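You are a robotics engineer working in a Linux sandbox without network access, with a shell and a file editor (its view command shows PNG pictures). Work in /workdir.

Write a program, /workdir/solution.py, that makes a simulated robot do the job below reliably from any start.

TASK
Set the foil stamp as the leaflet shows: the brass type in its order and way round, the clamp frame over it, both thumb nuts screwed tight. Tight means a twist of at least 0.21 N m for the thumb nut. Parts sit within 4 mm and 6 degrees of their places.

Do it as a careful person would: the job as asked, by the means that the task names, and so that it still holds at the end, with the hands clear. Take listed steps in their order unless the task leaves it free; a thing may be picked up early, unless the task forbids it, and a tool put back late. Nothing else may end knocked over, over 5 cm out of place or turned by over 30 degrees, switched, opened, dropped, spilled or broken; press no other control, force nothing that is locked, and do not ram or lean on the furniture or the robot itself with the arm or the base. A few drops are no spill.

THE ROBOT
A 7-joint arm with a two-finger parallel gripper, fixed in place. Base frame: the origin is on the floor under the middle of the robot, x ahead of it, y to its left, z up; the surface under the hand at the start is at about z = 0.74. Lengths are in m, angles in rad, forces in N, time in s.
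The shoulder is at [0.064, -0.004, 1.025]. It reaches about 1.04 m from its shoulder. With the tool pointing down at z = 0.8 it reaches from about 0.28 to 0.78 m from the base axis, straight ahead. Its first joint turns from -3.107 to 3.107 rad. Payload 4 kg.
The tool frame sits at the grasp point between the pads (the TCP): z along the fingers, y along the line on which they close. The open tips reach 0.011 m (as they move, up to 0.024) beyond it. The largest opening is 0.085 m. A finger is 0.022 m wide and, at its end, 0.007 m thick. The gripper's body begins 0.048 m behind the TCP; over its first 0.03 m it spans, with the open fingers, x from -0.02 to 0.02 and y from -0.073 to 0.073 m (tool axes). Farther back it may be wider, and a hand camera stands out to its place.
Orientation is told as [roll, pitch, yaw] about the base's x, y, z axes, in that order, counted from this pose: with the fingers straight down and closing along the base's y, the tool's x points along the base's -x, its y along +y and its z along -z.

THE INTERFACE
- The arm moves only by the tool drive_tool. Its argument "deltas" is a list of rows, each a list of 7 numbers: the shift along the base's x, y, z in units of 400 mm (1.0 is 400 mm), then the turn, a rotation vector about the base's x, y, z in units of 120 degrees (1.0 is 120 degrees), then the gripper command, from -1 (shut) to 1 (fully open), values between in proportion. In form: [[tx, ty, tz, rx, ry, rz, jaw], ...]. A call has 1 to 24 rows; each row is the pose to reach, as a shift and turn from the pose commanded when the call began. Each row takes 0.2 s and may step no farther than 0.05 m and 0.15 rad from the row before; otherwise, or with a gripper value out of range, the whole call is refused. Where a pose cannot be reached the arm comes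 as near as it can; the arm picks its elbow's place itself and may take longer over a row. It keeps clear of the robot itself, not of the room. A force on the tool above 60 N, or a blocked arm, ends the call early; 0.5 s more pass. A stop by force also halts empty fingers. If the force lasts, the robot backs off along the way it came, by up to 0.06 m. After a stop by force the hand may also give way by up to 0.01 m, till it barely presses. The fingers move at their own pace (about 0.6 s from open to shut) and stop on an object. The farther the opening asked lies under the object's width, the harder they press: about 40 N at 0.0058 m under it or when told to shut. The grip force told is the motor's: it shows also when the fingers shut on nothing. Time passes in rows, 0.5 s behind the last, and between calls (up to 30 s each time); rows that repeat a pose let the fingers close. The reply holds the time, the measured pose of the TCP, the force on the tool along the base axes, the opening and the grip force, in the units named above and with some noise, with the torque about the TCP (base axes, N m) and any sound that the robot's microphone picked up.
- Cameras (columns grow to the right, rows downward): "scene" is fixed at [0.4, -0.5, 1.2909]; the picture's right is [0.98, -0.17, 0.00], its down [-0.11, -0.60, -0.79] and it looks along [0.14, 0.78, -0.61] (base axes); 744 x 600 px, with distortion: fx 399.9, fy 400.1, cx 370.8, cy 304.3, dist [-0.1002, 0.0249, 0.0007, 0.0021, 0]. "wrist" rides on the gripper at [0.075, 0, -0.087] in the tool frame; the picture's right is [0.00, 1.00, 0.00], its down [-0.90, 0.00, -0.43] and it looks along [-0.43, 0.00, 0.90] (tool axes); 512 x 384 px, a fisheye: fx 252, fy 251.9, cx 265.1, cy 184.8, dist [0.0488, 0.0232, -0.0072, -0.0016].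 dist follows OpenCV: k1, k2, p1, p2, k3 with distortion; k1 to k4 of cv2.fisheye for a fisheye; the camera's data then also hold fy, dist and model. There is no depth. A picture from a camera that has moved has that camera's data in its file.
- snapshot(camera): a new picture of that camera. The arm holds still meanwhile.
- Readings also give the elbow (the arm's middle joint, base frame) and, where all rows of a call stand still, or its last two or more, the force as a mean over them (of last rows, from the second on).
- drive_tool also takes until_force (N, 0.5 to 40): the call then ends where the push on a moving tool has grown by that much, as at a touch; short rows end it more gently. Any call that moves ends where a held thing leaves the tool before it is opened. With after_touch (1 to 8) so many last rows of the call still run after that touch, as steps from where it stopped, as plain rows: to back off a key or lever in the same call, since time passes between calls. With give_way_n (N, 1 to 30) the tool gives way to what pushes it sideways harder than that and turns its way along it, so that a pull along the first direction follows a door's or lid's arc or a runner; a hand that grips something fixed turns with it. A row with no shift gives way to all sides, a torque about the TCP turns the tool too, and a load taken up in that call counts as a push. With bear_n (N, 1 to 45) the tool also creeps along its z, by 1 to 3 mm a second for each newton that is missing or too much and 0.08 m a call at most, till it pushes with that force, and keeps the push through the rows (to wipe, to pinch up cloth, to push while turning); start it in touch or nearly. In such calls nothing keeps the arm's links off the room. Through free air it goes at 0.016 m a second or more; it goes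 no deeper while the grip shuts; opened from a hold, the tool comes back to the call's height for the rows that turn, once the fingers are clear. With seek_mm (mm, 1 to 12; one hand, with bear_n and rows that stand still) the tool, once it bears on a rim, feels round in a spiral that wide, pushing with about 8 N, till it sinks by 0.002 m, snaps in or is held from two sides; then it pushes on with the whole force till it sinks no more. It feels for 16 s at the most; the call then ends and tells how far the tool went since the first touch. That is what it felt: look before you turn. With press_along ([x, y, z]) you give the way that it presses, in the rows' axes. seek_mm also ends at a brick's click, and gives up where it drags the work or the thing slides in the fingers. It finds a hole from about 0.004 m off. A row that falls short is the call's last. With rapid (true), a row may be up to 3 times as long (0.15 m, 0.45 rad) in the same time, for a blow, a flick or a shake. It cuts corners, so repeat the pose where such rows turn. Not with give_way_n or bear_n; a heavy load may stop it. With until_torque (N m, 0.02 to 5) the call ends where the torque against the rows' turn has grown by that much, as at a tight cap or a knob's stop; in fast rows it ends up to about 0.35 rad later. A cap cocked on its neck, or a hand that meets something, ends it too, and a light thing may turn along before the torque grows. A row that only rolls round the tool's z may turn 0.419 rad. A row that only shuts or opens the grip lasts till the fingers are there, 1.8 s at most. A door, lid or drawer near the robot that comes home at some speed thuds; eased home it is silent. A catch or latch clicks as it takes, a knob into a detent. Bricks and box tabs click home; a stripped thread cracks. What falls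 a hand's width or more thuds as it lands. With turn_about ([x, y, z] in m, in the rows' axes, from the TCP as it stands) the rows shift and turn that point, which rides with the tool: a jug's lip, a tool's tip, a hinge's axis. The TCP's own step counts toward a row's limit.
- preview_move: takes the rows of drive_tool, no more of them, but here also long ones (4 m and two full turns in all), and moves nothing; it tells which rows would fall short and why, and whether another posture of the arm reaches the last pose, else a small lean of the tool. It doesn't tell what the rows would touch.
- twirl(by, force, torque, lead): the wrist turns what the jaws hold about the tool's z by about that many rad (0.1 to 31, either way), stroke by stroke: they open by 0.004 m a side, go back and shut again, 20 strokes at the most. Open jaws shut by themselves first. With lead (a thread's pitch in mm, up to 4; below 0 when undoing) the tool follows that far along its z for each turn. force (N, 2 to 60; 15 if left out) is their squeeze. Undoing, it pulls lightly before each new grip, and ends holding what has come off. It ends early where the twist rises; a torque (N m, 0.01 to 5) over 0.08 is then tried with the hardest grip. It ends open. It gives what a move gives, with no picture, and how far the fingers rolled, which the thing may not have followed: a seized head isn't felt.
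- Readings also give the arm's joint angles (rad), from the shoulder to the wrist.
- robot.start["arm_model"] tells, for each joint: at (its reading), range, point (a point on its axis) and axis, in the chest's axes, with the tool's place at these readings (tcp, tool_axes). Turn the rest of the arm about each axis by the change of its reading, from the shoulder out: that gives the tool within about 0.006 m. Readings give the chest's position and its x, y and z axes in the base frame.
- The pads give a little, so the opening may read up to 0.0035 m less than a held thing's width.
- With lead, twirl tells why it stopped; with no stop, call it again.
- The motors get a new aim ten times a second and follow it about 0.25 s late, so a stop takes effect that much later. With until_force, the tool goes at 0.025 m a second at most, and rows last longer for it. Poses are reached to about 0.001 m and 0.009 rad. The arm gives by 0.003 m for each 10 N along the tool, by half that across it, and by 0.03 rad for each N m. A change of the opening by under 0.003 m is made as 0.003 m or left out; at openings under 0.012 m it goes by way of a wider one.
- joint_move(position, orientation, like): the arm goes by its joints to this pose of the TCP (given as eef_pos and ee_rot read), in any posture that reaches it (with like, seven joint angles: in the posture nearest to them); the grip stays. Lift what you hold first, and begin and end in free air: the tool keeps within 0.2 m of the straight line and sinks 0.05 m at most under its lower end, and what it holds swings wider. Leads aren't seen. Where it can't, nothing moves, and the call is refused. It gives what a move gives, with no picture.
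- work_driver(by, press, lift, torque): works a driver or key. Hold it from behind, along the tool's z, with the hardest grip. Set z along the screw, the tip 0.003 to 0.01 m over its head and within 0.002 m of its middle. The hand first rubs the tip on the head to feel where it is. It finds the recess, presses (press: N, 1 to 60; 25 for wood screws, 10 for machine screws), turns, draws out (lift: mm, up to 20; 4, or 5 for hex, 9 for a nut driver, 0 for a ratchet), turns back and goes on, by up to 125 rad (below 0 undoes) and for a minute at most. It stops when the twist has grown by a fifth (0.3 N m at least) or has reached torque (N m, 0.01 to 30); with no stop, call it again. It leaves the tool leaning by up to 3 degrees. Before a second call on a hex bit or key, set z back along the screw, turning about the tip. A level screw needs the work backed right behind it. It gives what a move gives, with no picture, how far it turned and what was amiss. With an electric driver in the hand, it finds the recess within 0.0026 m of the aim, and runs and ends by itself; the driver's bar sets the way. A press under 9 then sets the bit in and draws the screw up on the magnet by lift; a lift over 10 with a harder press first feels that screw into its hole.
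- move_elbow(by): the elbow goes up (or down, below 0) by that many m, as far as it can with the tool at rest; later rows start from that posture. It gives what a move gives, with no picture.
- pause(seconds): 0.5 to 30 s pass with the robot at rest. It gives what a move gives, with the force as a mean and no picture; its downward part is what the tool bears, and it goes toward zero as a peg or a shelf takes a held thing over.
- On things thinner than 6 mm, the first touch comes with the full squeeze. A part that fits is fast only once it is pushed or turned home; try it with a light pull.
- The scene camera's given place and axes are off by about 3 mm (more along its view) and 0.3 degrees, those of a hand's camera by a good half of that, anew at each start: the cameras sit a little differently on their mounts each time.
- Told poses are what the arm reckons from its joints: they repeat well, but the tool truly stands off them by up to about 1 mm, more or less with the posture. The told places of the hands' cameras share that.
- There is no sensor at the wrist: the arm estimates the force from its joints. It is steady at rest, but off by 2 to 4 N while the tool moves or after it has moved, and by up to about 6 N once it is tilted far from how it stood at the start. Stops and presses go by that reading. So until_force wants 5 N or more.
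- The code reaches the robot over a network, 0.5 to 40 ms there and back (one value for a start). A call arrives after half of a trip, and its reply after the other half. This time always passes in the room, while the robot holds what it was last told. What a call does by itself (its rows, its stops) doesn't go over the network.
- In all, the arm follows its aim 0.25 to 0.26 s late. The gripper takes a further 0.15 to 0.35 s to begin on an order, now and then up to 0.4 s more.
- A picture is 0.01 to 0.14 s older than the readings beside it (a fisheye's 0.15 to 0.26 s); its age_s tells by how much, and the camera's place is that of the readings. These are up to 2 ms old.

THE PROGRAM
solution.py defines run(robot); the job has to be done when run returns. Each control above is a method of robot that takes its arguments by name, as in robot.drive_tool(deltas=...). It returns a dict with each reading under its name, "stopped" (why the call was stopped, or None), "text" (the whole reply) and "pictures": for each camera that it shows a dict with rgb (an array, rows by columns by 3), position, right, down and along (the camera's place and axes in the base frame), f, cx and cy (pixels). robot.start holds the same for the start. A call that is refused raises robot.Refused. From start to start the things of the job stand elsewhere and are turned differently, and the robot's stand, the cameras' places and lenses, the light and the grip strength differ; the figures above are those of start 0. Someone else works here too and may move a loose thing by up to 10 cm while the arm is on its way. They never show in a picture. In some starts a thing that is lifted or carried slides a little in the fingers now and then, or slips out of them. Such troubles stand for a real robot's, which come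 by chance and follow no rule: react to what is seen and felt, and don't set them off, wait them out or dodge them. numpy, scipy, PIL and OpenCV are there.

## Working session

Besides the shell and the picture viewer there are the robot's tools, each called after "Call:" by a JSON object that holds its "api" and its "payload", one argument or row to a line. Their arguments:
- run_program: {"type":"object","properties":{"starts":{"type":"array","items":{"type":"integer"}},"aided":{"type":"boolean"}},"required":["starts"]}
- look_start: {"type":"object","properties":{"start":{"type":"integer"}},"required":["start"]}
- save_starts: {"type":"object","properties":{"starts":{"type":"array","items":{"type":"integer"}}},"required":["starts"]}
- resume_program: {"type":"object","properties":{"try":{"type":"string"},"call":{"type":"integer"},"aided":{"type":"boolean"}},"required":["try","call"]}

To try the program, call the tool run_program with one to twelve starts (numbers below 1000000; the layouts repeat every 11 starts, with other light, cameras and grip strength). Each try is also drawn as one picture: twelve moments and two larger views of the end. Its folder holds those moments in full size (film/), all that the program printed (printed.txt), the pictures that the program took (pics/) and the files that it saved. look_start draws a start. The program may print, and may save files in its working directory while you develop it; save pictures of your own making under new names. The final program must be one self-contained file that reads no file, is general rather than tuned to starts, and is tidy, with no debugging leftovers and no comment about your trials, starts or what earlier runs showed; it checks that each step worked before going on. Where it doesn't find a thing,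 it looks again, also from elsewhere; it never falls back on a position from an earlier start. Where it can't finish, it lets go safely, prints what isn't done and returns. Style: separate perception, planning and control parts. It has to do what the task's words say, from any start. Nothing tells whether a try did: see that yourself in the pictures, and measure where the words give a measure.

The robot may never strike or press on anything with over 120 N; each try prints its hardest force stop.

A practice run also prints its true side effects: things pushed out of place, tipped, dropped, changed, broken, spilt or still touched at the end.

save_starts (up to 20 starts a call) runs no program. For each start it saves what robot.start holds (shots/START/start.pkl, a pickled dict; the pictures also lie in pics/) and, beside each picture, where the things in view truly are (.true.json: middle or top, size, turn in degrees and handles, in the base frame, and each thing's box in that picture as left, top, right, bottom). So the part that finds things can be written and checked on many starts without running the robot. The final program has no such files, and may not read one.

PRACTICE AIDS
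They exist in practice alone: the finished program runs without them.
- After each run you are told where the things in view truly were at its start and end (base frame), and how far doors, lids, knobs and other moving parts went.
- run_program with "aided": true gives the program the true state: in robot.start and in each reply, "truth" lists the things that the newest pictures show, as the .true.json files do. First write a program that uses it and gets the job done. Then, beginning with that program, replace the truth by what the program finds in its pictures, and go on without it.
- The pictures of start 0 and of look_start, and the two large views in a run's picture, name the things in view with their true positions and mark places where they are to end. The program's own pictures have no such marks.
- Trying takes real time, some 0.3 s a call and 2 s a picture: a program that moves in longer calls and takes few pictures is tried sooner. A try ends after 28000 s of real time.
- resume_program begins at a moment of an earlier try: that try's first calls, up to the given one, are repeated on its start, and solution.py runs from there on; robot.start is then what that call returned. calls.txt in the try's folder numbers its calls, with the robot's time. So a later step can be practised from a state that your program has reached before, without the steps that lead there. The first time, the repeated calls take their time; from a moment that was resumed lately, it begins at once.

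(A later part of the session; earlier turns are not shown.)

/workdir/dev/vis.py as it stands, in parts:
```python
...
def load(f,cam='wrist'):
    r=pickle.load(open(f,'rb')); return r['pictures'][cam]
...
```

Call:
{"api": "run_program", "payload": {
  "starts": [133,134,138,139,141,142,144,145],
  "aided": true
}}

```text
start 133: the program ran to its end; ended at 1420 s after 717 calls; force stops 0; side effects: none; picture: runs/020_start133/film.png
truly, at the start (base frame, m): brass heart type middle [0.752, 0.139, 0.76], turned -81.0 degrees; brass y type middle [0.699, 0.388, 0.76], turned -142.0 degrees; brass r type middle [0.755, -0.178, 0.76], turned -55.0 degrees; brass e type middle [0.556, 0.42, 0.76], turned 126.0 degrees; brass k type middle [0.585, -0.235, 0.76], turned -44.0 degrees; brass a type middle [0.743, 0.052, 0.76], turned 13.0 degrees; brass b type middle [0.607, 0.432, 0.76], turned 123.0 degrees; clamp frame middle [0.537, 0.1, 0.758], turned -90.0 degrees; thumb nut middle [0.394, -0.084, 0.746], turned 82.0 degrees; thumb nut middle [0.495, -0.09, 0.754], turned -47.0 degrees; type work board middle [0.622, 0.1, 0.748], turned -90.0 degrees; type holder middle [0.642, 0.1, 0.763], turned -90.0 degrees
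truly, at the end (base frame, m): brass heart type middle [0.643, 0.165, 0.768], turned -90.0 degrees; brass y type middle [0.642, 0.138, 0.768], turned -90.0 degrees; brass r type middle [0.642, 0.116, 0.768], turned -90.0 degrees; brass e type middle [0.641, 0.096, 0.768], turned -90.0 degrees; brass k type middle [0.642, 0.076, 0.768], turned -90.0 degrees; brass a type middle [0.642, 0.052, 0.768], turned -90.0 degrees; brass b type middle [0.641, 0.03, 0.768], turned -90.0 degrees; clamp frame middle [0.642, 0.099, 0.764], turned -90.0 degrees; thumb nut middle [0.641, -0.02, 0.772], turned 29.0 degrees; thumb nut middle [0.642, 0.22, 0.772], turned -157.0 degrees; type holder middle [0.642, 0.1, 0.763], turned -90.0 degrees; type work board middle [0.622, 0.1, 0.748], turned -90.0 degrees; foil stamp leaflet middle [0.899, 0.097, 0.873], turned -90.0 degrees
Trouble: the arm was stopped on its way (stopped in row 8: the held thing left the tool; the commanded pose is now the measured one).
Trouble: the arm was stopped on its way (stopped in row 8: the held thing left the tool; the commanded pose is now the measured one).
Trouble: the arm was stopped on its way (chaos).
Trouble: the arm was stopped on its way (chaos).
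The stamp is set and both thumb nuts are tight.

start 134: the program ran to its end; ended at 8689 s after 3968 calls; force stops 0; side effects: none; picture: runs/020_start134/film.png
truly, at the start (base frame, m): brass heart type middle [0.728, 0.075, 0.76], turned 6.0 degrees; brass y type middle [0.584, 0.283, 0.76], turned -20.0 degrees; brass r type middle [0.696, -0.235, 0.76], turned -117.0 degrees; brass e type middle [0.549, 0.347, 0.76], turned -170.0 degrees; brass k type middle [0.574, -0.238, 0.76], turned -99.0 degrees; brass a type middle [0.589, -0.112, 0.76], turned 148.0 degrees; brass b type middle [0.713, 0.413, 0.76], turned 166.0 degrees; clamp frame middle [0.537, 0.1, 0.758], turned -90.0 degrees; thumb nut middle [0.343, -0.035, 0.746], turned -93.0 degrees; thumb nut middle [0.422, -0.141, 0.746], turned -139.0 degrees; type holder middle [0.642, 0.1, 0.763], turned -90.0 degrees; type work board middle [0.622, 0.1, 0.748], turned -90.0 degrees; foil stamp leaflet middle [0.889, 0.094, 0.873], turned -91.0 degrees
truly, at the end (base frame, m): brass heart type middle [0.642, 0.165, 0.768], turned -90.0 degrees; brass y type middle [0.642, 0.139, 0.768], turned -90.0 degrees; brass r type middle [0.641, 0.116, 0.768], turned -90.0 degrees; brass e type middle [0.642, 0.097, 0.768], turned -90.0 degrees; brass k type middle [0.642, 0.076, 0.768], turned -90.0 degrees; brass a type middle [0.643, 0.052, 0.768], turned -90.0 degrees; brass b type middle [0.643, 0.03, 0.768], turned -90.0 degrees; clamp frame middle [0.602, 0.102, 0.759], turned -90.0 degrees; thumb nut middle [0.343, -0.035, 0.746], turned -93.0 degrees; thumb nut middle [0.422, -0.141, 0.746], turned -139.0 degrees
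Trouble: the arm was stopped on its way (chaos).
Trouble: the part 'frame' was not found or not taken up.
Trouble: the part 'frame' was not found or not taken up.
Trouble: the part 'frame' was not found or not taken up.
Trouble: the part 'frame' was not found or not taken up.
Trouble: the part 'frame' was not found or not taken up.
Trouble: there is no safe way to grip a part.
Trouble: the part 'frame' was not found or not taken up.
Trouble: the part 'frame' was not found or not taken up.
Trouble: the part 'frame' was not found or not taken up.
Trouble: the part 'frame' was not found or not taken up.
Trouble: the part 'frame' was not found or not taken up.
Trouble: the part 'frame' was not found or not taken up.
Trouble: the part 'frame' was not found or not taken up.
Not done: the clamp frame is not on.
Not done: a thumb nut is not tight.
Not done: a thumb nut is not tight.

start 138: the program ran to its end; ended at 7904 s after 3579 calls; force stops 0; side effects: none; picture: runs/020_start138/film.png
truly, at the start (base frame, m): brass heart type middle [0.739, 0.231, 0.76], turned 101.0 degrees; brass y type middle [0.741, 0.366, 0.76], turned -9.0 degrees; brass r type middle [0.746, -0.192, 0.76], turned 162.0 degrees; brass e type middle [0.602, 0.34, 0.76], turned -90.0 degrees; brass k type middle [0.788, -0.245, 0.76], turned -159.0 degrees; brass a type middle [0.699, -0.126, 0.76], turned 180.0 degrees; brass b type middle [0.629, 0.378, 0.76], turned 71.0 degrees; clamp frame middle [0.587, 0.05, 0.758], turned -90.0 degrees; thumb nut middle [0.62, -0.335, 0.746], turned -79.0 degrees; thumb nut middle [0.537, -0.18, 0.754], turned -135.0 degrees
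truly, at the end (base frame, m): brass heart type middle [0.693, 0.116, 0.768], turned -91.0 degrees; brass y type middle [0.692, 0.089, 0.768], turned -90.0 degrees; brass r type middle [0.693, 0.066, 0.768], turned -90.0 degrees; brass e type middle [0.692, 0.047, 0.768], turned -90.0 degrees; brass k type middle [0.692, 0.027, 0.768], turned -90.0 degrees; brass a type middle [0.692, 0.003, 0.768], turned -90.0 degrees; brass b type middle [0.693, -0.02, 0.768], turned -90.0 degrees; clamp frame middle [0.652, 0.05, 0.76], turned -90.0 degrees; thumb nut middle [0.62, -0.335, 0.746], turned -79.0 degrees; thumb nut middle [0.537, -0.18, 0.754], turned -135.0 degrees
Trouble: the arm was stopped on its way (chaos).
Trouble: the part 'frame' was not found or not taken up.
Trouble: the part 'frame' was not found or not taken up.
Trouble: the part 'frame' was not found or not taken up.
Trouble: the part 'frame' was not found or not taken up.
Trouble: the part 'frame' was not found or not taken up.
Trouble: the part 'frame' was not found or not taken up.
Trouble: the part 'frame' was not found or not taken up.
Trouble: the part 'frame' was not found or not taken up.
Trouble: the part 'B' does not sit in its place.
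Trouble: the part 'B' was not found or not taken up.
Trouble: the part 'B' was not found or not taken up.
Trouble: the part 'B' was not found or not taken up.
Trouble: the part 'B' was not found or not taken up.
Not done: type B is not set.
Not done: type A is not set.
Not done: type K is not set.
Not done: type E is not set.
Not done: type R is not set.
Not done: type Y is not set.
Not done: type heart is not set.
Not done: the clamp frame is not on.
Not done: a thumb nut is not tight.
Not done: a thumb nut is not tight.

start 139: the program ran to its end; ended at 8007 s after 3599 calls; force stops 0; side effects: none; picture: runs/020_start139/film.png
truly, at the start (base frame, m): brass heart type middle [0.72, 0.289, 0.76], turned -172.0 degrees; brass y type middle [0.638, 0.407, 0.76], turned 33.0 degrees; brass r type middle [0.613, -0.182, 0.76], turned 104.0 degrees; brass e type middle [0.515, 0.283, 0.76], turned 41.0 degrees; brass k type middle [0.656, -0.279, 0.752], turned -136.0 degrees; brass a type middle [0.755, -0.079, 0.76], turned -23.0 degrees; brass b type middle [0.624, 0.331, 0.76], turned -69.0 degrees; clamp frame middle [0.537, 0.1, 0.758], turned -90.0 degrees; thumb nut middle [0.549, -0.069, 0.754], turned 150.0 degrees; thumb nut middle [0.482, -0.203, 0.754], turned 89.0 degrees; type work board middle [0.622, 0.1, 0.748], turned -90.0 degrees; type holder middle [0.642, 0.1, 0.763], turned -90.0 degrees
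truly, at the end (base frame, m): brass heart type middle [0.642, 0.166, 0.768], turned -90.0 degrees; brass y type middle [0.642, 0.139, 0.768], turned -90.0 degrees; brass r type middle [0.643, 0.116, 0.768], turned -90.0 degrees; brass e type middle [0.642, 0.097, 0.768], turned -90.0 degrees; brass k type middle [0.642, 0.077, 0.768], turned -90.0 degrees; brass a type middle [0.642, 0.052, 0.768], turned -90.0 degrees; brass b type middle [0.642, 0.03, 0.768], turned -90.0 degrees; clamp frame middle [0.602, 0.101, 0.76], turned -90.0 degrees; thumb nut middle [0.523, -0.081, 0.754], turned -120.0 degrees; thumb nut middle [0.482, -0.203, 0.754], turned 89.0 degrees
Trouble: the arm was stopped on its way (chaos).
Trouble: there is no safe way to grip a part.
Trouble: the part 'frame' was not found or not taken up.
Trouble: the part 'frame' was not found or not taken up.
Trouble: the part 'frame' was not found or not taken up.
Trouble: the part 'frame' was not found or not taken up.
Trouble: the part 'frame' was not found or not taken up.
Trouble: the part 'frame' was not found or not taken up.
Trouble: the part 'frame' was not found or not taken up.
Trouble: the part 'frame' was not found or not taken up.
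Trouble: the part 'frame' was not found or not taken up.
Trouble: the part 'frame' was not found or not taken up.
Trouble: the part 'frame' was not found or not taken up.
Trouble: the part 'frame' was not found or not taken up.
Not done: the clamp frame is not on.
Not done: a thumb nut is not tight.
Not done: a thumb nut is not tight.

start 141: the program ran to its end; ended at 8408 s after 3971 calls; force stops 0; side effects: none; picture: runs/020_start141/film.png
truly, at the start (base frame, m): brass heart type middle [0.783, 0.195, 0.76], turned 65.0 degrees; brass y type middle [0.648, 0.444, 0.752], turned 122.0 degrees; brass r type middle [0.704, -0.188, 0.76], turned -86.0 degrees; brass e type middle [0.494, 0.27, 0.749], turned 166.0 degrees; brass k type middle [0.67, -0.277, 0.76], turned -45.0 degrees; brass a type middle [0.778, 0.083, 0.76], turned 71.0 degrees; brass b type middle [0.688, 0.278, 0.76], turned 99.0 degrees; clamp frame middle [0.587, 0.05, 0.758], turned -90.0 degrees; thumb nut middle [0.45, -0.039, 0.746], turned 61.0 degrees; thumb nut middle [0.523, -0.119, 0.754], turned 140.0 degrees
truly, at the end (base frame, m): brass heart type middle [0.692, 0.115, 0.768], turned -90.0 degrees; brass y type middle [0.693, 0.089, 0.768], turned -90.0 degrees; brass r type middle [0.692, 0.066, 0.768], turned -90.0 degrees; brass e type middle [0.692, 0.047, 0.768], turned -90.0 degrees; brass k type middle [0.692, 0.026, 0.768], turned -90.0 degrees; brass a type middle [0.692, 0.002, 0.768], turned -90.0 degrees; brass b type middle [0.692, -0.02, 0.768], turned -90.0 degrees; clamp frame middle [0.654, 0.051, 0.76], turned -90.0 degrees; thumb nut middle [0.45, -0.039, 0.746], turned 61.0 degrees; thumb nut middle [0.523, -0.119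, 0.754], turned 140.0 degrees; type holder middle [0.692, 0.05, 0.763], turned -90.0 degrees; type work board middle [0.672, 0.05, 0.748], turned -90.0 degrees; foil stamp leaflet middle [0.939, 0.05, 0.873], turned -90.0 degrees
Trouble: the arm was stopped on its way (chaos).
Trouble: the part 'frame' was not found or not taken up.
Trouble: the part 'frame' was not found or not taken up.
Trouble: the part 'frame' was not found or not taken up.
Trouble: the part 'frame' was not found or not taken up.
Trouble: the part 'frame' was not found or not taken up.
Trouble: the part 'frame' was not found or not taken up.
Trouble: the part 'frame' was not found or not taken up.
Trouble: the part 'frame' was not found or not taken up.
Trouble: the part 'frame' was not found or not taken up.
Trouble: the part 'frame' was not found or not taken up.
Trouble: the part 'frame' was not found or not taken up.
Trouble: the part 'B' does not sit in its place.
Trouble: the fingers touched something on their way to a part.
Not done: type B is not set.
Not done: type A is not set.
Not done: type K is not set.
Not done: type E is not set.
Not done: type R is not set.
Not done: type Y is not set.
Not done: type heart is not set.
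Not done: the clamp frame is not on.
Not done: a thumb nut is not tight.
Not done: a thumb nut is not tight.

start 142: the program ran to its end; ended at 4146 s after 1124 calls; force stops 0; side effects: none; picture: runs/020_start142/film.png
truly, at the start (base frame, m): brass heart type middle [0.752, 0.117, 0.76], turned -4.0 degrees; brass y type middle [0.689, 0.32, 0.76], turned 126.0 degrees; brass r type middle [0.634, -0.227, 0.76], turned 162.0 degrees; brass e type middle [0.545, 0.168, 0.76], turned -84.0 degrees; brass k type middle [0.769, -0.283, 0.76], turned -157.0 degrees; brass a type middle [0.771, 0.062, 0.76], turned 170.0 degrees; brass b type middle [0.751, 0.242, 0.76], turned -111.0 degrees; clamp frame middle [0.587, 0.0, 0.758], turned -90.0 degrees; thumb nut middle [0.563, -0.284, 0.754], turned 140.0 degrees; thumb nut middle [0.497, -0.171, 0.746], turned -30.0 degrees; type work board middle [0.672, 0.0, 0.748], turned -90.0 degrees; type holder middle [0.692, 0.0, 0.763], turned -90.0 degrees
truly, at the end (base frame, m): brass heart type middle [0.689, 0.064, 0.768], turned -89.0 degrees; brass y type middle [0.689, 0.037, 0.768], turned -89.0 degrees; brass r type middle [0.689, 0.015, 0.768], turned -89.0 degrees; brass e type middle [0.69, -0.005, 0.768], turned -89.0 degrees; brass k type middle [0.691, -0.025, 0.768], turned -89.0 degrees; brass a type middle [0.69, -0.049, 0.768], turned -89.0 degrees; brass b type middle [0.69, -0.072, 0.768], turned -89.0 degrees; clamp frame middle [0.69, -0.002, 0.764], turned -89.0 degrees; thumb nut middle [0.688, 0.119, 0.772], turned -67.0 degrees; thumb nut middle [0.691, -0.122, 0.772], turned 42.0 degrees; type holder middle [0.69, -0.002, 0.763], turned -89.0 degrees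; type work board middle [0.672, 0.0, 0.748], turned -90.0 degrees; foil stamp leaflet middle [0.94, 0.002, 0.873], turned -90.0 degrees
Trouble: the arm was stopped on its way (stopped in row 12: the held thing left the tool; the commanded pose is now the measured one).
Trouble: the part 'heart' does not go into its place.
Trouble: the arm was stopped on its way (chaos).
Trouble: the arm was stopped on its way (chaos).
Trouble: the thumb nut is not down tight.
Trouble: the thumb nut is not down tight.
Trouble: the thumb nut is not down tight.
Trouble: the thumb nut is not down tight.
Trouble: the thumb nut is not down tight.
Trouble: the thumb nut is not down tight.
Trouble: the thumb nut is not down tight.
Trouble: the thumb nut is not down tight.
Trouble: the thumb nut is not down tight.
Trouble: the thumb nut is not down tight.
Not done: a thumb nut is not tight.

start 144: the program ran to its end; ended at 8551 s after 3824 calls; force stops 0; side effects: none; picture: runs/020_start144/film.png
truly, at the start (base frame, m): brass heart type middle [0.752, 0.139, 0.76], turned -81.0 degrees; brass y type middle [0.699, 0.388, 0.76], turned -142.0 degrees; brass r type middle [0.755, -0.178, 0.76], turned -55.0 degrees; brass e type middle [0.556, 0.42, 0.76], turned 126.0 degrees; brass k type middle [0.585, -0.235, 0.76], turned -44.0 degrees; brass a type middle [0.743, 0.052, 0.76], turned 13.0 degrees; brass b type middle [0.607, 0.432, 0.76], turned 123.0 degrees; clamp frame middle [0.537, 0.1, 0.758], turned -90.0 degrees; thumb nut middle [0.394, -0.084, 0.746], turned 82.0 degrees; thumb nut middle [0.495, -0.09, 0.754], turned -47.0 degrees; type holder middle [0.642, 0.1, 0.763], turned -90.0 degrees; type work board middle [0.622, 0.1, 0.748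], turned -90.0 degrees; foil stamp leaflet middle [0.899, 0.097, 0.873], turned -90.0 degrees
truly, at the end (base frame, m): brass heart type middle [0.642, 0.166, 0.768], turned -90.0 degrees; brass y type middle [0.642, 0.139, 0.768], turned -90.0 degrees; brass r type middle [0.642, 0.116, 0.768], turned -90.0 degrees; brass e type middle [0.643, 0.096, 0.768], turned -90.0 degrees; brass k type middle [0.642, 0.076, 0.768], turned -90.0 degrees; brass a type middle [0.642, 0.052, 0.768], turned -90.0 degrees; brass b type middle [0.642, 0.03, 0.768], turned -90.0 degrees; clamp frame middle [0.603, 0.1, 0.76], turned -90.0 degrees; thumb nut middle [0.394, -0.084, 0.746], turned 82.0 degrees; thumb nut middle [0.495, -0.09, 0.754], turned -47.0 degrees
Trouble: the arm was stopped on its way (chaos).
Trouble: the part 'frame' was not found or not taken up.
Trouble: the part 'frame' was not found or not taken up.
Trouble: the part 'frame' was not found or not taken up.
Trouble: the part 'frame' was not found or not taken up.
Trouble: the part 'frame' was not found or not taken up.
Trouble: the part 'frame' was not found or not taken up.
Trouble: the part 'frame' was not found or not taken up.
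Trouble: the part 'frame' was not found or not taken up.
Trouble: the part 'frame' was not found or not taken up.
Trouble: the part 'frame' was not found or not taken up.
Trouble: the part 'frame' was not found or not taken up.
Trouble: the part 'frame' was not found or not taken up.
Trouble: the part 'frame' was not found or not taken up.
Not done: the clamp frame is not on.
Not done: a thumb nut is not tight.
Not done: a thumb nut is not tight.

start 145: the program ran to its end; ended at 6193 s after 3471 calls; force stops 0; side effects: none; picture: runs/020_start145/film.png
truly, at the start (base frame, m): brass heart type middle [0.728, 0.075, 0.76], turned 6.0 degrees; brass y type middle [0.584, 0.283, 0.76], turned -20.0 degrees; brass r type middle [0.696, -0.235, 0.76], turned -117.0 degrees; brass e type middle [0.549, 0.347, 0.76], turned -170.0 degrees; brass k type middle [0.574, -0.238, 0.76], turned -99.0 degrees; brass a type middle [0.589, -0.112, 0.76], turned 148.0 degrees; brass b type middle [0.713, 0.413, 0.76], turned 166.0 degrees; clamp frame middle [0.537, 0.1, 0.758], turned -90.0 degrees; thumb nut middle [0.343, -0.035, 0.746], turned -93.0 degrees; thumb nut middle [0.422, -0.141, 0.746], turned -139.0 degrees; type work board middle [0.622, 0.1, 0.748], turned -90.0 degrees; type holder middle [0.642, 0.1, 0.763], turned -90.0 degrees
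truly, at the end (base frame, m): brass heart type middle [0.645, 0.172, 0.775], turned -125.0 degrees; brass y type middle [0.642, 0.139, 0.768], turned -89.0 degrees; brass r type middle [0.641, 0.116, 0.768], turned -90.0 degrees; brass e type middle [0.642, 0.097, 0.768], turned -90.0 degrees; brass k type middle [0.641, 0.076, 0.768], turned -90.0 degrees; brass a type middle [0.642, 0.052, 0.768], turned -90.0 degrees; brass b type middle [0.641, 0.03, 0.768], turned -90.0 degrees; clamp frame middle [0.537, 0.1, 0.758], turned -90.0 degrees; thumb nut middle [0.343, -0.035, 0.746], turned -93.0 degrees; thumb nut middle [0.422, -0.141, 0.746], turned -139.0 degrees
Trouble: the arm was stopped on its way (stopped in row 10: the held thing left the tool; the commanded pose is now the measured one).
Trouble: the arm was stopped on its way (chaos).
Trouble: the part 'heart' was not found or not taken up.
Trouble: the part 'heart' was not found or not taken up.
Trouble: the part 'heart' was not found or not taken up.
Trouble: the part 'heart' was not found or not taken up.
Trouble: the part 'heart' was not found or not taken up.
Trouble: the part 'heart' was not found or not taken up.
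Trouble: the part 'heart' was not found or not taken up.
Trouble: the part 'heart' was not found or not taken up.
Trouble: the part 'heart' was not found or not taken up.
Trouble: the part 'heart' was not found or not taken up.
Trouble: the part 'heart' was not found or not taken up.
Trouble: the part 'heart' was not found or not taken up.
Not done: type heart is not set.
Not done: the clamp frame is not on.
Not done: a thumb nut is not tight.
Not done: a thumb nut is not tight.
```

```bash
cd /workdir && df -h /workdir | tail -1 && for s in 134 139 141; do echo == $s; grep -A60 "CHAOS drop frame" runs/020_start$s/trace.txt | grep -v "look_in_hand\|track_holder True\|lower\|MISHAP travel\|measure_fitted \w* True\|move_" | head -12 | cut -c1-170; done
```

```text
/dev/vda        252G  5.4G   76G   7% /
== 134
[351 t=494] CHAOS drop frame [605.8 100.4 829.4]
[365 t=512] examine frame?(606,102) -> 
[375 t=542] joint_move  [0.517, 0.757, -0.01, 0.942, 0.009, 1.443, -0.525] None
[387 t=554] search nut?(600,220) nut?(600,-16) nut?(426,-140) nut?(348,-36)
[389 t=578] joint_move  [0.852, 0.614, 0.045, 1.358, 0.182, 1.395, -2.429] None
[402 t=596] search nut?(344,-35) nut?(422,-139) nut?(604,227) nut?(604,-17)
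[404 t=614] joint_move  [0.553, 0.625, -0.042, 1.215, -0.15, 1.196, 1.031] None
[421 t=636] search nut?(602,-16) nut?(424,-144) nut?(602,225) nut?(344,-35)
[423 t=655] joint_move  [0.531, 0.759, 0.023, 0.941, -0.017, 1.445, -0.513] None
[435 t=667] search frame?(601,99) nut?(426,-140) nut?(348,-36)
[445 t=688] examine frame?(601,99) -> frame?(602,103)err[-0.2  0.8 -5.2] yaw-0.1 tilt0/22
[454 t=703] examine frame?(602,103) -> frame?(606,98)err[ 4.3 -3.7 22.4] yaw0.2 tilt0/22
== 139
[362 t=492] CHAOS drop frame [605.7 101.4 830.3]
[376 t=510] examine frame?(605,102) -> frame(602,101,t11)err[-0.2  0.4 -6. ] yaw-0.2 tilt12/23
[385 t=524] examine nut?(546,18) -> GONE err[-3.  87.4  0.2] yaw0.0 tilt0/0 | nut?(482,-203) nut?(545,-70) frame(602,101,t11)
[394 t=536] examine nut?(545,-70) -> nut(549,-68) err[0.2 0.7 0.2] yaw0.0 tilt0/0
[397 t=542] confirm nut True d[-0.1 -0.6 -0.0]r[-0.0 0.0 0.0] sup 0.87 err[0.1 0.2 0.2] yaw0.0 tilt0/0
[403 t=548] pick nut True lean 0 gap 0.0281 grip 37.8 q[-0.403, 0.803, -0.428, 1.658, 0.443, 0.782, 1.342]
[413 t=567] put_down at [523.12 -80.06 748.  ] tilt 0
[413 t=567] MISHAP restage there is no safe way to grip a part
[424 t=585] examine frame?(602,101,t11) -> 
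[435 t=617] joint_move  [0.522, 0.757, 0.002, 0.944, -0.002, 1.442, -0.524] None
[447 t=629] search nut?(600,-17) nut?(600,221) nut?(522,-79) nut?(480,-200)
[449 t=654] joint_move  [0.85, 0.613, 0.04, 1.36, 0.187, 1.393, -2.436] None
== 141
[454 t=630] CHAOS drop frame [655.6  50.2 830.2]
[468 t=646] examine frame?(656,51) -> frame?(656,51)err[ 2.2 -0.2 -2.5] yaw-1.0 tilt0/24
[477 t=660] examine frame?(656,51) -> frame?(655,51)err[ 1.3  0.1 -4.6] yaw0.1 tilt0/24
[486 t=675] examine frame?(655,51) -> 
[496 t=705] joint_move  [0.532, 0.757, 0.024, 0.944, -0.016, 1.442, -0.51] None
[508 t=717] search frame?(661,45) nut?(654,-64) nut?(654,176) nut?(524,-118) nut?(454,-40)
[518 t=748] examine frame?(661,45) -> 
[520 t=761] joint_move  [0.841, 0.614, 0.033, 1.358, 0.183, 1.395, -2.436] None
[533 t=779] search nut?(526,-119) nut?(658,-63) nut?(659,174) nut?(450,-39)
[535 t=798] joint_move  [0.553, 0.625, -0.042, 1.213, -0.148, 1.196, 1.033] None
[552 t=820] search nut?(524,-120) nut?(452,-39) nut?(656,-71) nut?(656,172)
[554 t=838] joint_move  [0.532, 0.756, 0.026, 0.946, -0.017, 1.438, -0.511] None
```

```bash
cd /workdir && echo == 145; grep -A60 "CHAOS drop heart" runs/020_start145/trace.txt | grep -v "track_holder True\|MISHAP travel\|measure_fitted \w* True\|move_" | head -12 | cut -c1-190; echo == 142; grep -A200 "pick heart" runs/020_start142/trace.txt | grep -v "measure_fitted \w* True\|move_\|look_in" | head -75 | cut -c1-150
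```

```text
== 145
[353 t=492] CHAOS drop heart [653.7 152.7 830.5]
[367 t=509] examine heart?(653,152) -> brass?(653,152) err[11.  13.2 -7.7] yaw-85.7 tilt0/0 | frame(536,100) nut?(424,-143) nut?(346,-34) brass?(653,152) nut?(617,104)
[376 t=523] examine nut?(617,104) -> GONE err[274.  138.5   8.2] yaw0.0 tilt0/0 | frame(536,100) nut?(424,-143) nut?(346,-34) brass?(653,152)
[385 t=536] examine brass?(653,152) -> brass?(653,152) err[11.  13.2 -7.7] yaw-85.7 tilt0/0 | frame(536,100) nut?(424,-143) nut?(346,-34) brass?(653,152)
[394 t=550] examine brass?(653,152) -> brass?(653,152) err[11.  13.2 -7.7] yaw-85.7 tilt0/0 | frame(536,100) nut?(424,-143) nut?(346,-34) brass?(653,152)
[396 t=557] joint_move  [0.529, 0.759, 0.012, 0.941, -0.007, 1.447, -0.522] None
[408 t=569] search frame(536,102) nut?(424,-139) nut?(346,-35)
[410 t=585] joint_move  [0.845, 0.614, 0.037, 1.36, 0.187, 1.393, -2.438] None
[423 t=603] search frame(535,100) nut?(345,-36) nut?(421,-140)
[425 t=613] joint_move  [0.562, 0.623, -0.023, 1.215, -0.166, 1.197, 1.042] None
[442 t=636] search frame(536,100) nut?(424,-142) nut?(346,-35)
[444 t=646] joint_move  [0.538, 0.754, 0.033, 0.949, -0.021, 1.435, -0.51] None
== 142
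[339 t=476] pick heart True lean 0 gap 0.024 grip 30.1 q[0.134, 1.232, -0.155, 0.553, 0.152, 1.367, -0.288]
[342 t=481] track_holder True d[-0.4 0.6 0.0]r[0.0 0.0 0.3] sup 0.83
[349 t=489] track_holder True d[0.4 0.1 0.0]r[0.0 0.0 -0.1] sup 0.85
[354 t=497] lower 5.8 d[-0.7 -0.0 -5.8]r[0.1 -0.0 -0.2] F[-0.9, -1.7, 1.2]
[359 t=502] lower 6.8 d[-0.4 -0.4 -6.8]r[-0.1 -0.3 -0.1] F[-0.6, -1.8, 0.8]
[367 t=511] lower 6.8 d[-0.6 -0.1 -6.8]r[0.1 -0.0 -0.1] F[-2.2, -2.3, 2.0]
[375 t=520] lower 7.5 d[-0.1 0.5 -7.5]r[-0.2 -0.1 -0.3] F[-1.2, -2.2, 0.4]
[383 t=529] lower 7.0 d[1.0 -1.0 -7.1]r[-0.1 0.0 0.2] F[-1.6, -2.3, 1.8]
[391 t=538] lower 7.8 d[0.4 0.3 -7.9]r[-0.1 0.4 -0.0] F[-1.4, -2.4, -0.1]
[399 t=546] lower 7.8 d[-0.6 -0.5 -7.8]r[0.0 0.3 0.1] F[1.0, -2.3, 2.2]
[407 t=555] lower 7.5 d[0.5 0.0 -7.6]r[-0.3 -0.0 0.1] F[-2.5, -2.8, -0.1]
[415 t=564] lower 7.1 d[-0.0 -0.2 -7.1]r[0.2 -0.3 -0.1] F[-0.4, -1.1, 0.2]
[419 t=567] MISHAP sink the part 'heart' does not go into its place
[428 t=581] lower 5.6 d[-0.2 0.5 -5.6]r[0.1 -0.2 0.0] F[1.6, -3.0, 0.1]
[430 t=583] put_down at [571.86 202.42 748.  ] tilt 0
[439 t=595] examine heart?(572,203) -> heart(575,199) err[-0.9  1.6  0.3] yaw0.2 tilt0/0
[442 t=598] confirm heart True d[-0.1 -0.2 0.0]r[0.0 0.0 -0.3] sup 0.88 err[-0.7  1.6  0.3] yaw-0.1 tilt0/0
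[448 t=604] pick heart True lean 0 gap 0.024 grip 29.8 q[0.602, 0.864, 0.428, 1.457, -0.419, 0.906, -1.098]
[450 t=609] CHAOS drop heart [681.3  77.9 828.9]
[453 t=612] MISHAP travel the arm was stopped on its way (chaos)
[464 t=627] examine heart?(681,78) -> GONE err[ -0.2   0.6 -12.7] yaw43.9 tilt0/0 | frame(587,1) nut?(498,-169) nut?(564,-283) nut?(525,-172) nut?(612
[466 t=632] joint_move  [0.525, 0.759, 0.009, 0.939, -0.005, 1.447, -0.522] None
[478 t=645] search frame(587,2) heart?(683,77) nut?(562,-282) nut?(500,-168)
[488 t=666] examine heart?(683,77) -> GONE err[  1.7   0.2 -12.8] yaw4.0 tilt0/0 | frame(587,2) nut?(562,-282) nut?(500,-168)
[490 t=672] joint_move  [0.838, 0.613, 0.028, 1.358, 0.187, 1.395, -2.442] None
[503 t=690] search frame(586,2) heart?(692,82) nut?(565,-283) nut?(495,-171)
[513 t=710] examine heart?(692,82) -> heart(681,78) err[0.3 1.5 0.3] yaw0.1 tilt1/0
[517 t=720] confirm heart True d[0.1 -0.1 0.0]r[-0.0 -0.0 -0.2] sup 0.83 err[0.2 1.4 0.3] yaw-0.1 tilt1/0
[523 t=726] pick heart True lean 1 gap 0.024 grip 30.0 q[0.051, 0.998, -0.168, 1.052, 0.154, 1.119, 1.112]
[529 t=737] lower -0.1 d[0.4 -0.5 0.1]r[0.1 -0.1 -0.2] F[0.3, -1.3, 0.9]
[531 t=739] put_down at [571.86 202.42 748.  ] tilt 0
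[540 t=751] examine heart?(572,202) -> heart(572,203) err[-0.8  0.5  0.3] yaw0.2 tilt0/0
[544 t=760] confirm heart True d[-0.2 -0.2 0.0]r[0.0 0.0 0.2] sup 0.86 err[-0.6  0.3  0.3] yaw0.4 tilt0/0
[550 t=765] pick heart True lean 0 gap 0.024 grip 29.2 q[0.674, 0.883, 0.536, 1.457, -0.504, 0.939, -1.557]
[554 t=773] track_holder True d[-0.1 -0.7 0.0]r[0.0 0.0 0.0] sup 0.83
[561 t=782] track_holder True d[0.1 0.3 0.0]r[0.0 0.0 -0.0] sup 0.94
[566 t=790] lower -0.0 d[0.3 0.7 0.0]r[0.0 -0.0 -0.2] F[-0.8, -1.0, 0.5]
[570 t=793] track_holder True d[-0.2 -0.4 0.0]r[0.0 0.0 -0.1] sup 0.93
[578 t=809] track_holder True d[-0.2 0.5 0.0]r[0.0 0.0 0.3] sup 0.86
[582 t=817] confirm frame True d[-0.4 -0.4 -0.0]r[0.0 0.0 -0.0] sup 0.72 err[-0.4  1.4  1.1] yaw0.1 tilt0/0
[588 t=824] pick frame True lean 0 gap 0.048 grip 29.9 q[0.278, 0.841, 0.473, 1.548, -0.461, 0.871, -1.204]
[591 t=826] track_holder True d[0.0 0.2 -0.0]r[-0.0 0.0 -0.0] sup 0.98
[598 t=835] lower 0.9 d[0.5 -0.7 -0.9]r[-0.1 -0.1 0.1] F[-1.9, -1.5, 1.0]
[607 t=848] track_holder True d[-0.0 -0.1 0.0]r[-0.0 0.0 -0.0] sup 0.88
[617 t=863] examine nut?(565,-283) -> nut(563,-282) err[0.5 1.5 0.2] yaw0.0 tilt0/0
[620 t=866] confirm nut True d[0.1 -0.1 -0.0]r[-0.0 0.0 0.0] sup 0.76 err[0.6 1.4 0.2] yaw0.0 tilt0/0
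[626 t=872] pick nut True lean 0 gap 0.0275 grip 29.3 q[-0.328, 0.915, 0.356, 1.335, -0.344, 0.956, -1.859]
[629 t=881] CHAOS drop nut [ 692.2 -117.1  828.9]
[632 t=885] MISHAP travel the arm was stopped on its way (chaos)
[643 t=900] examine nut?(692,-117) -> GONE err[ 22.9 -23.  -17.8] yaw0.0 tilt0/180 | nut?(495,-171) nut?(666,-74) nut(670,-93,t10) nut?(618,-98)
[646 t=908] confirm nut False d[0.0 0.0 0.0]r[0.0 0.0 0.0] sup 0.46 err[0.9 1.  1.2] yaw0.0 tilt10/180
[646 t=908] pick nut False lean 10 gap 0.0395 grip 0.1 q[-0.07, 0.792, 0.106, 1.419, -0.056, 0.756, -1.405]
[655 t=920] examine nut?(670,-93,t10) -> nut(668,-93,t6) err[-0.6  1.3 -0.1] yaw0.0 tilt6/180
[659 t=930] confirm nut True d[-0.1 -0.2 0.1]r[0.1 -0.1 -0.0] sup 0.64 err[-0.7  1.1  0. ] yaw0.0 tilt6/180
[665 t=936] pick nut True lean 6 gap 0.0275 grip 29.2 q[-0.29, 1.033, -0.257, 0.981, 0.164, 1.23, 1.655]
[673 t=952] lower 1.2 d[0.2 0.5 -1.2]r[0.0 -0.0 -0.1] F[-1.1, -1.5, 0.2]
[675 t=954] put_down at [591.6 -17.6 748. ] tilt 0
[685 t=970] examine nut?(666,-74) -> GONE err[ 74.8 -55.9   0.2] yaw0.0 tilt0/180 | nut?(495,-171) nut?(618,-98) nut?(525,-168) nut?(592,-17)
[697 t=986] examine nut?(495,-171) -> nut(497,-170) err[-0.1  1.4  0.2] yaw0.0 tilt0/0
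[701 t=992] confirm nut True d[-0.3 -0.0 -0.0]r[0.0 -0.0 -0.0] sup 0.77 err[-0.4  1.4  0.2] yaw0.0 tilt0/0
[707 t=998] pick nut True lean 0 gap 0.028 grip 29.8 q[-0.483, 0.74, -0.173, 1.765, 0.199, 0.654, 0.192]
[710 t=1003] track_holder True d[0.0 0.2 0.0]r[0.0 -0.0 -0.1] sup 0.93
[715 t=1011] lower 0.4 d[-0.9 0.1 -0.4]r[0.0 -0.1 0.0] F[-1.7, -1.6, 1.7]
[716 t=1062] twirl 13.5 0.23 -> (13.509, False) strokes 5 z 0.7961 None
[718 t=1122] twirl 13.5 0.23 -> (13.265, False) strokes 5 z 0.7924 None
[720 t=1191] twirl 13.5 0.23 -> (11.17, True) strokes 6 z 0.7925 the twist at the wrist rose to the torque asked for
[722 t=1199] twirl 1 0.42 -> (0.995, False) strokes 1 z 0.7923 None
[723 t=1212] twirl 1 0.23 -> (0.035, True) strokes 2 z 0.7925 the twist at the wrist rose to the torque asked for
[733 t=1225] track_holder True d[0.4 -0.2 0.0]r[-0.0 -0.0 0.1] sup 0.90
[733 t=1225] measure_nut True 18.654765864649786 [([0.748, 0.76], 107.0), ([0.766, 0.779], 39.0)]
[742 t=1237] examine nut?(618,-98) -> nut?(618,-98) err[-74.2  22.3 -17.8] yaw0.0 tilt0/0 | nut?(618,-98) nut?(592,-17)
[751 t=1250] examine nut?(592,-17) -> nut(591,-17) err[-0.1  1.3  0.2] yaw0.0 tilt0/180
[754 t=1254] confirm nut True d[0.0 0.1 -0.0]r[-0.0 -0.0 0.0] sup 0.61 err[-0.1  1.4  0.2] yaw0.0 tilt0/180
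[760 t=1260] pick nut True lean 0 gap 0.0272 grip 29.7 q[-0.106, 0.82, -0.126, 1.525, 0.129, 0.803, 0.456]
[764 t=1266] track_holder True d[0.0 0.4 0.0]r[-0.0 0.0 -0.0] sup 0.93
```

```bash
cd /workdir && cat > dev/r4.py <<'EOF'
import pickle,sys,numpy as np
log=pickle.load(open(sys.argv[1]+'/log.pkl','rb')); log=[l for l in log if not isinstance(l[2],str)]
for i in range(int(sys.argv[2]),int(sys.argv[3])+1):
    n,k,r=log[i]
    if n=='snapshot': continue
    print(i,n,{a:(len(b),np.round(np.array(b[-1][:3])*400,1).tolist()) if a=='deltas' else b for a,b in k.items()},'t',r['time'],r['eef_pos'],r['force'],r['finger_gap'],(r['stopped'] or '')[:110])
EOF
./py dev/r4.py runs/020_start142 350 367; ./py dev/r4.py runs/020_start142 426 429; grep -A30 "^\[764" runs/020_start142/trace.txt | cut -c1-140 | grep -v "look_in\|move_"
```

```text
350 drive_tool {'deltas': (5, [-0.3, 0.2, -2.4])} t 491.0 [0.6915, 0.0676, 0.7926] [-0.9, -2.1, -0.6] 0.024 
351 drive_tool {'deltas': (5, [0.4, -0.0, 0.6])} t 492.5 [0.692, 0.0672, 0.7933] [0.9, -1.7, -1.1] 0.024 
352 drive_tool {'deltas': (5, [-0.1, 0.4, -0.1])} t 494.1 [0.6922, 0.0679, 0.7931] [-1.0, -1.7, -1.2] 0.024 
353 drive_tool {'deltas': (5, [-0.3, -0.3, 0.1])} t 495.6 [0.6918, 0.0681, 0.7936] [-0.8, -1.7, -0.7] 0.024 
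354 drive_tool {'deltas': (6, [0.1, -0.5, -11.4]), 'until_force': 6} t 496.9 [0.6919, 0.0679, 0.792] [-0.9, -1.7, 1.2] 0.024 stopped in row 4: the force on the tool changed by as much as was asked; the commanded pose now lies on the ro
355 pause {'seconds': 0.5} t 497.9 [0.6919, 0.0679, 0.792] [-1.0, -2.0, 1.4] 0.024 
357 drive_tool {'deltas': (1, [0.0, 0.0, 3.0])} t 498.7 [0.692, 0.0676, 0.7954] [-1.3, -1.9, -1.1] 0.024 
358 drive_tool {'deltas': (5, [-0.2, 2.2, -3.3])} t 500.2 [0.6917, 0.0695, 0.7919] [-1.6, -2.1, 0.0] 0.024 
359 drive_tool {'deltas': (6, [0.1, 0.3, -10.8]), 'until_force': 6} t 501.6 [0.6922, 0.0696, 0.7919] [-0.6, -1.8, 0.8] 0.024 stopped in row 4: the force on the tool changed by as much as was asked; the commanded pose now lies on the ro
360 pause {'seconds': 0.5} t 502.6 [0.6922, 0.0696, 0.7918] [-0.4, -2.0, 1.1] 0.024 
362 drive_tool {'deltas': (1, [0.0, 0.0, 3.0])} t 503.3 [0.6915, 0.0695, 0.7945] [-0.5, -1.5, -1.2] 0.024 
363 drive_tool {'deltas': (5, [0.3, -2.4, -2.4])} t 504.9 [0.6921, 0.0667, 0.7923] [-1.8, -1.2, -0.2] 0.024 
364 drive_tool {'deltas': (5, [-0.3, 0.4, -0.2])} t 506.4 [0.6912, 0.067, 0.7922] [-1.4, -1.4, -0.7] 0.024 
365 drive_tool {'deltas': (5, [0.6, 0.1, -0.1])} t 507.9 [0.6923, 0.0674, 0.7919] [-1.1, -1.0, -1.2] 0.024 
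366 drive_tool {'deltas': (5, [-0.5, -0.3, 0.2])} t 509.4 [0.692, 0.0672, 0.7925] [-2.3, -2.1, 0.2] 0.024 
367 drive_tool {'deltas': (6, [-0.2, -0.1, -11.4]), 'until_force': 6} t 510.6 [0.6919, 0.0671, 0.7919] [-2.2, -2.3, 2.0] 0.024 stopped in row 4: the force on the tool changed by as much as was asked; the commanded pose now lies on the ro
427 drive_tool {'deltas': (1, [-0.0, 1.1, -9.3]), 'until_force': 6} t 580.0 [0.5733, 0.2, 0.7841] [1.3, -2.2, -0.6] 0.024 
428 drive_tool {'deltas': (6, [0.5, -0.4, -10.7]), 'until_force': 6} t 581.4 [0.574, 0.2001, 0.783] [1.6, -3.0, 0.1] 0.024 stopped in row 4: the force on the tool changed by as much as was asked; the commanded pose now lies on the ro
429 drive_tool {'deltas': (1, [0.0, 0.0, 0.0])} t 582.3 [0.574, 0.2002, 0.7829] [1.4, -3.0, 0.4] 0.0365 
[764 t=1266] track_holder True d[0.0 0.4 0.0]r[-0.0 0.0 -0.0] sup 0.93
[769 t=1275] lower -4.0 d[-0.4 0.4 4.0]r[0.2 -0.1 0.2] F[-1.7, -0.8, 1.0]
[770 t=1336] twirl 13.5 0.23 -> (13.509, False) strokes 5 z 0.7946 None
[772 t=1397] twirl 13.5 0.23 -> (12.915, False) strokes 5 z 0.7960 None
[774 t=1457] twirl 13.5 0.23 -> (12.566, False) strokes 5 z 0.7935 None
[776 t=1472] twirl 1 0.42 -> (0.995, False) strokes 1 z 0.7922 None
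[777 t=1486] twirl 1 0.23 -> (0.995, False) strokes 1 z 0.7923 None
[778 t=1516] twirl 4 0.23 -> (3.997, False) strokes 3 z 0.7921 None
[780 t=1523] twirl 1 0.42 -> (0.995, False) strokes 1 z 0.7922 None
[781 t=1530] twirl 1 0.23 -> (0.995, False) strokes 1 z 0.7922 None
[782 t=1560] twirl 4 0.23 -> (3.997, False) strokes 3 z 0.7922 None
[784 t=1567] twirl 1 0.42 -> (0.995, False) strokes 1 z 0.7921 None
[785 t=1574] twirl 1 0.23 -> (0.995, False) strokes 1 z 0.7922 None
[786 t=1603] twirl 4 0.23 -> (3.997, False) strokes 3 z 0.7923 None
[788 t=1610] twirl 1 0.42 -> (0.995, False) strokes 1 z 0.7920 None
[789 t=1617] twirl 1 0.23 -> (0.995, False) strokes 1 z 0.7922 None
[799 t=1630] track_holder True d[-0.1 -0.3 -0.0]r[-0.0 -0.0 0.3] sup 0.90
[799 t=1630] measure_nut True 18.4 [([0.766, 0.779], -158.0), ([0.766, 0.779], 40.0)]
[799 t=1630] MISHAP set_nut the thumb nut is not down tight
[802 t=1644] twirl 4 0.23 -> (3.997, False) strokes 2 z 0.7926 None
[804 t=1659] twirl 1 0.42 -> (0.995, False) strokes 2 z 0.7921 None
[805 t=1674] twirl 1 0.23 -> (0.995, False) strokes 2 z 0.7917 None
[806 t=1704] twirl 4 0.23 -> (3.997, False) strokes 3 z 0.7909 None
[808 t=1711] twirl 1 0.42 -> (0.995, False) strokes 1 z 0.7927 None
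[809 t=1718] twirl 1 0.23 -> (0.995, False) strokes 1 z 0.7928 None
[810 t=1737] twirl 4 0.23 -> (3.997, False) strokes 2 z 0.7928 None
[812 t=1752] twirl 1 0.42 -> (0.995, False) strokes 1 z 0.7919 None
[813 t=1766] twirl 1 0.23 -> (0.995, False) strokes 1 z 0.7918 None
[814 t=1796] twirl 4 0.23 -> (3.997, False) strokes 3 z 0.7913 None
[816 t=1803] twirl 1 0.42 -> (0.995, False) strokes 1 z 0.7926 None
[817 t=1809] twirl 1 0.23 -> (0.995, False) strokes 1 z 0.7927 None
```

```bash
cd /workdir && grep "look_in_hand heart" runs/020_start142/trace.txt | head -14 | cut -c1-210; cat dev/off.py | head -30; cat dev/vis.py | head -40
```

```text
[338 t=475] look_in_hand heart d[0.3 0.1 0.0]r[0.0 0.0 0.0] free d[-0.8 0.1 -0.6]r[-0.0 0.9 -0.0] bias d[-1.6 0.1 -0.2]r[-0.0 3.3 -0.0] sup 0.71 err[-0.3  0.7  0.2] yaw0.0 tilt0/0
[342 t=481] look_in_hand heart d[1.5 -0.1 0.4]r[0.0 -2.6 -0.0] free d[0.1 0.0 0.1]r[0.0 -0.1 -0.0] bias d[-1.6 0.1 -0.2]r[-0.1 3.3 -0.0] sup 0.67 err[-0.6  0.5  1.2] yaw-0.1 tilt3/0
[349 t=489] look_in_hand heart d[1.5 -0.0 1.3]r[-0.0 -1.1 -0.1] free d[0.8 -0.0 0.6]r[-0.0 -0.6 -0.0] bias d[-1.5 0.1 -0.2]r[-0.1 3.3 0.0] sup 0.60 err[ 0.1 -0.4  1.7] yaw-0.1 tilt1/2
[356 t=498] look_in_hand heart d[1.5 0.0 1.1]r[-0.0 -1.2 -0.1] free d[0.5 -0.0 0.4]r[-0.0 -0.4 -0.0] bias d[-1.6 0.1 -0.2]r[-0.1 3.3 0.1] sup 0.60 err[-0.1 -1.8  3.3] yaw0.2 tilt1/4
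[361 t=503] look_in_hand heart d[-0.1 -0.0 0.0]r[-0.0 0.0 -0.0] free d[0.0 -0.0 0.0]r[-0.0 -0.1 -0.0] bias d[-1.5 0.1 -0.2]r[-0.1 3.3 0.1] sup 0.58 err[ 0.1 -1.5  3.2] yaw0.1 tilt0/5
[369 t=512] look_in_hand heart d[1.4 -0.0 1.0]r[0.0 -1.1 -0.0] free d[0.4 0.0 0.4]r[0.0 -0.3 0.0] bias d[-1.6 0.1 -0.2]r[-0.1 3.3 0.2] sup 0.57 err[-0.2 -3.3  4. ] yaw0.1 tilt1/5
[377 t=521] look_in_hand heart d[-0.1 0.1 0.0]r[-0.0 0.0 -0.1] free d[-0.7 0.1 -0.5]r[-0.0 0.5 0.0] bias d[-1.5 0.0 -0.2]r[-0.1 3.3 0.3] sup 0.54 err[-0.4 -2.8  3.6] yaw0.3 tilt0/6
[385 t=530] look_in_hand heart d[1.2 0.1 1.3]r[0.0 -0.4 -0.1] free d[0.5 0.0 0.4]r[0.0 -0.3 0.0] bias d[-1.6 0.0 -0.2]r[-0.1 3.3 0.4] sup 0.62 err[-0.4 -4.4  4.6] yaw-0.2 tilt0/6
[393 t=539] look_in_hand heart d[-0.4 -0.0 0.0]r[0.0 0.0 0.1] free d[-0.9 0.0 0.1]r[-0.0 1.2 -0.0] bias d[-1.1 0.1 -0.2]r[-0.1 3.3 0.3] sup 0.53 err[-0.1 -3.4  3.7] yaw0.1 tilt0/7
[401 t=548] look_in_hand heart d[-0.1 0.0 0.0]r[0.0 0.0 0.3] free d[-0.7 0.1 0.5]r[0.0 1.2 0.0] bias d[-1.0 0.0 -0.2]r[-0.1 3.3 -0.0] sup 0.52 err[ 0.2 -3.6  4.1] yaw0.3 tilt0/7
[409 t=556] look_in_hand heart d[-0.0 -0.1 0.0]r[0.0 0.0 0.1] free d[-1.1 -0.0 0.2]r[0.0 1.6 0.0] bias d[-1.0 0.1 -0.2]r[-0.0 3.3 -0.1] sup 0.54 err[-0.3 -3.6  3.7] yaw0.1 tilt0/8
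[417 t=566] look_in_hand heart d[1.1 0.1 1.6]r[-0.0 0.3 -0.1] free d[0.2 0.0 0.2]r[0.0 0.0 0.0] bias d[-1.5 0.1 -0.2]r[-0.0 3.3 -0.0] sup 0.58 err[ 0.3 -4.4  5. ] yaw0.1 tilt0/8
[426 t=579] look_in_hand heart d[-1.4 -0.0 -4.1]r[0.0 1.1 -0.1] free d[-0.7 0.0 -0.7]r[-0.0 0.4 0.0] bias d[-1.6 0.1 -0.2]r[-0.1 3.3 0.1] sup 0.56 err[-2.9  5.5  4.5] yaw-0.1 tilt1/8
[447 t=603] look_in_hand heart d[-0.5 -0.1 0.0]r[-0.0 -0.0 0.0] free d[-0.0 -0.0 0.1]r[-0.0 -0.1 0.0] bias d[-0.0 0.1 0.4]r[-0.0 -0.9 -0.0] sup 0.80 err[-0.3  0.9  0.3] yaw-0.0 tilt0/0
import pickle, numpy as np, cv2, time, os, glob
import sol
from sol import *
import vis
np.set_printoptions(suppress=True,precision=2,linewidth=170)
s_,c_=0.4303,0.9027
MOUNT=Pose([0.075,0.0001,-0.0876],np.array([[0,1,0],[-c_,0,-s_],[-s_,0,c_]]).T)
def pic(cam,f,opening=0.085):
    d=vis.load(f); told=Pose(d['position'],vis.axes(d).T)
    return cam.picture(d,told@MOUNT.inverse(),opening)
class T:
    def __init__(s,shape,pose): s.shape,s.pose=shape,pose
def overlay(p,shape,pose,half=50,zoom=2.5,at=None):
    c=p.project(pose(shape.centre) if at is None else at); o=np.round(c).astype(int)-half
    im=cv2.copyMakeBorder(p.rgb,400,400,400,400,0); o=np.clip(o,-390,600); im=im[o[1]+400:o[1]+400+2*half,o[0]+400:o[0]+400+2*half]
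    im=vis.gam(np.clip(cv2.resize(im,None,fx=zoom,fy=zoom,interpolation=cv2.INTER_CUBIC),0,255),0.7).copy()
    m=match_edges(p,shape,pose,3)
    for q in ((p.project(m.points)-o+0.5)*zoom-0.5):
        x,y=int(round(q[0])),int(round(q[1]))
        if 0<=x<im.shape[1]-1 and 0<=y<im.shape[0]-1: im[y:y+2,x:x+2]=(255,0,0)
    return im
def load_run(s):
    d=f'/workdir/runs/006_start{s}'; tr=pickle.load(open(d+'/truth.pkl','rb')); cam=HandCamera()
    ps=[pic(cam,f'{d}/h{i}.pkl') for i in range(6)]
    H=T(HOLDER,flat_pose([*tr['type holder']['centre'][:2],.748],-np.pi/2)); F=T(FRAME,flat_pose([*tr['clamp frame']['centre'][:2],.756],-np.pi/2))
    calibrate(cam,[H,F],ps,(12,8,5,3,2,2)); return d,tr,cam,H,F
RUNS=[0,2,3,4,5,6,7,9,10,30]
import numpy as np, cv2, pickle
def load(f,cam='wrist'):
    r=pickle.load(open(f,'rb')); return r['pictures'][cam]
def axes(c):
    M=np.array([c['right'],c['down'],c['along']],float); u,s,v=np.linalg.svd(M); return u@v
def project(c,P):
    X=(np.asarray(P,float)-c['position'])@axes(c).T
    k=c['dist']
    if c['model']=='fisheye':
        r=np.hypot(X[...,0],X[...,1])+1e-12; t=np.arctan2(r,X[...,2]); t2=t*t
        s=t*(1+t2*(k[0]+t2*(k[1]+t2*(k[2]+t2*k[3]))))/r
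        x,y=X[...,0]*s,X[...,1]*s
    else:
        a,b=X[...,0]/X[...,2],X[...,1]/X[...,2]; r2=a*a+b*b; g=1+r2*(k[0]+r2*(k[1]+r2*k[4]))
        x=a*g+2*k[2]*a*b+k[3]*(r2+2*a*a); y=b*g+k[2]*(r2+2*b*b)+2*k[3]*a*b
    return np.stack([c['f']*x+c['cx'],c['fy']*y+c['cy']],-1)
def rect(c,o,u,v,hw,hh,res):
    a=np.arange(-hw,hw+1e-9,res); b=np.arange(hh,-hh-1e-9,-res)
    P=np.asarray(o)+a[None,:,None]*np.asarray(u)+b[:,None,None]*np.asarray(v)
    uv=project(c,P).astype(np.float32)
    return cv2.remap(c['rgb'],uv[...,0],uv[...,1],cv2.INTER_CUBIC)
def save(f,im): cv2.imwrite(f,np.ascontiguousarray(im[...,::-1]))
def grid(ims,n):
    ims=list(ims)
    while len(ims)%n: ims.append(np.zeros_like(ims[0]))
    return np.vstack([np.hstack(ims[i:i+n]) for i in range(0,len(ims),n)])
def gam(im,g=0.6): return (255*(im/255.)**g).astype(np.uint8)
```

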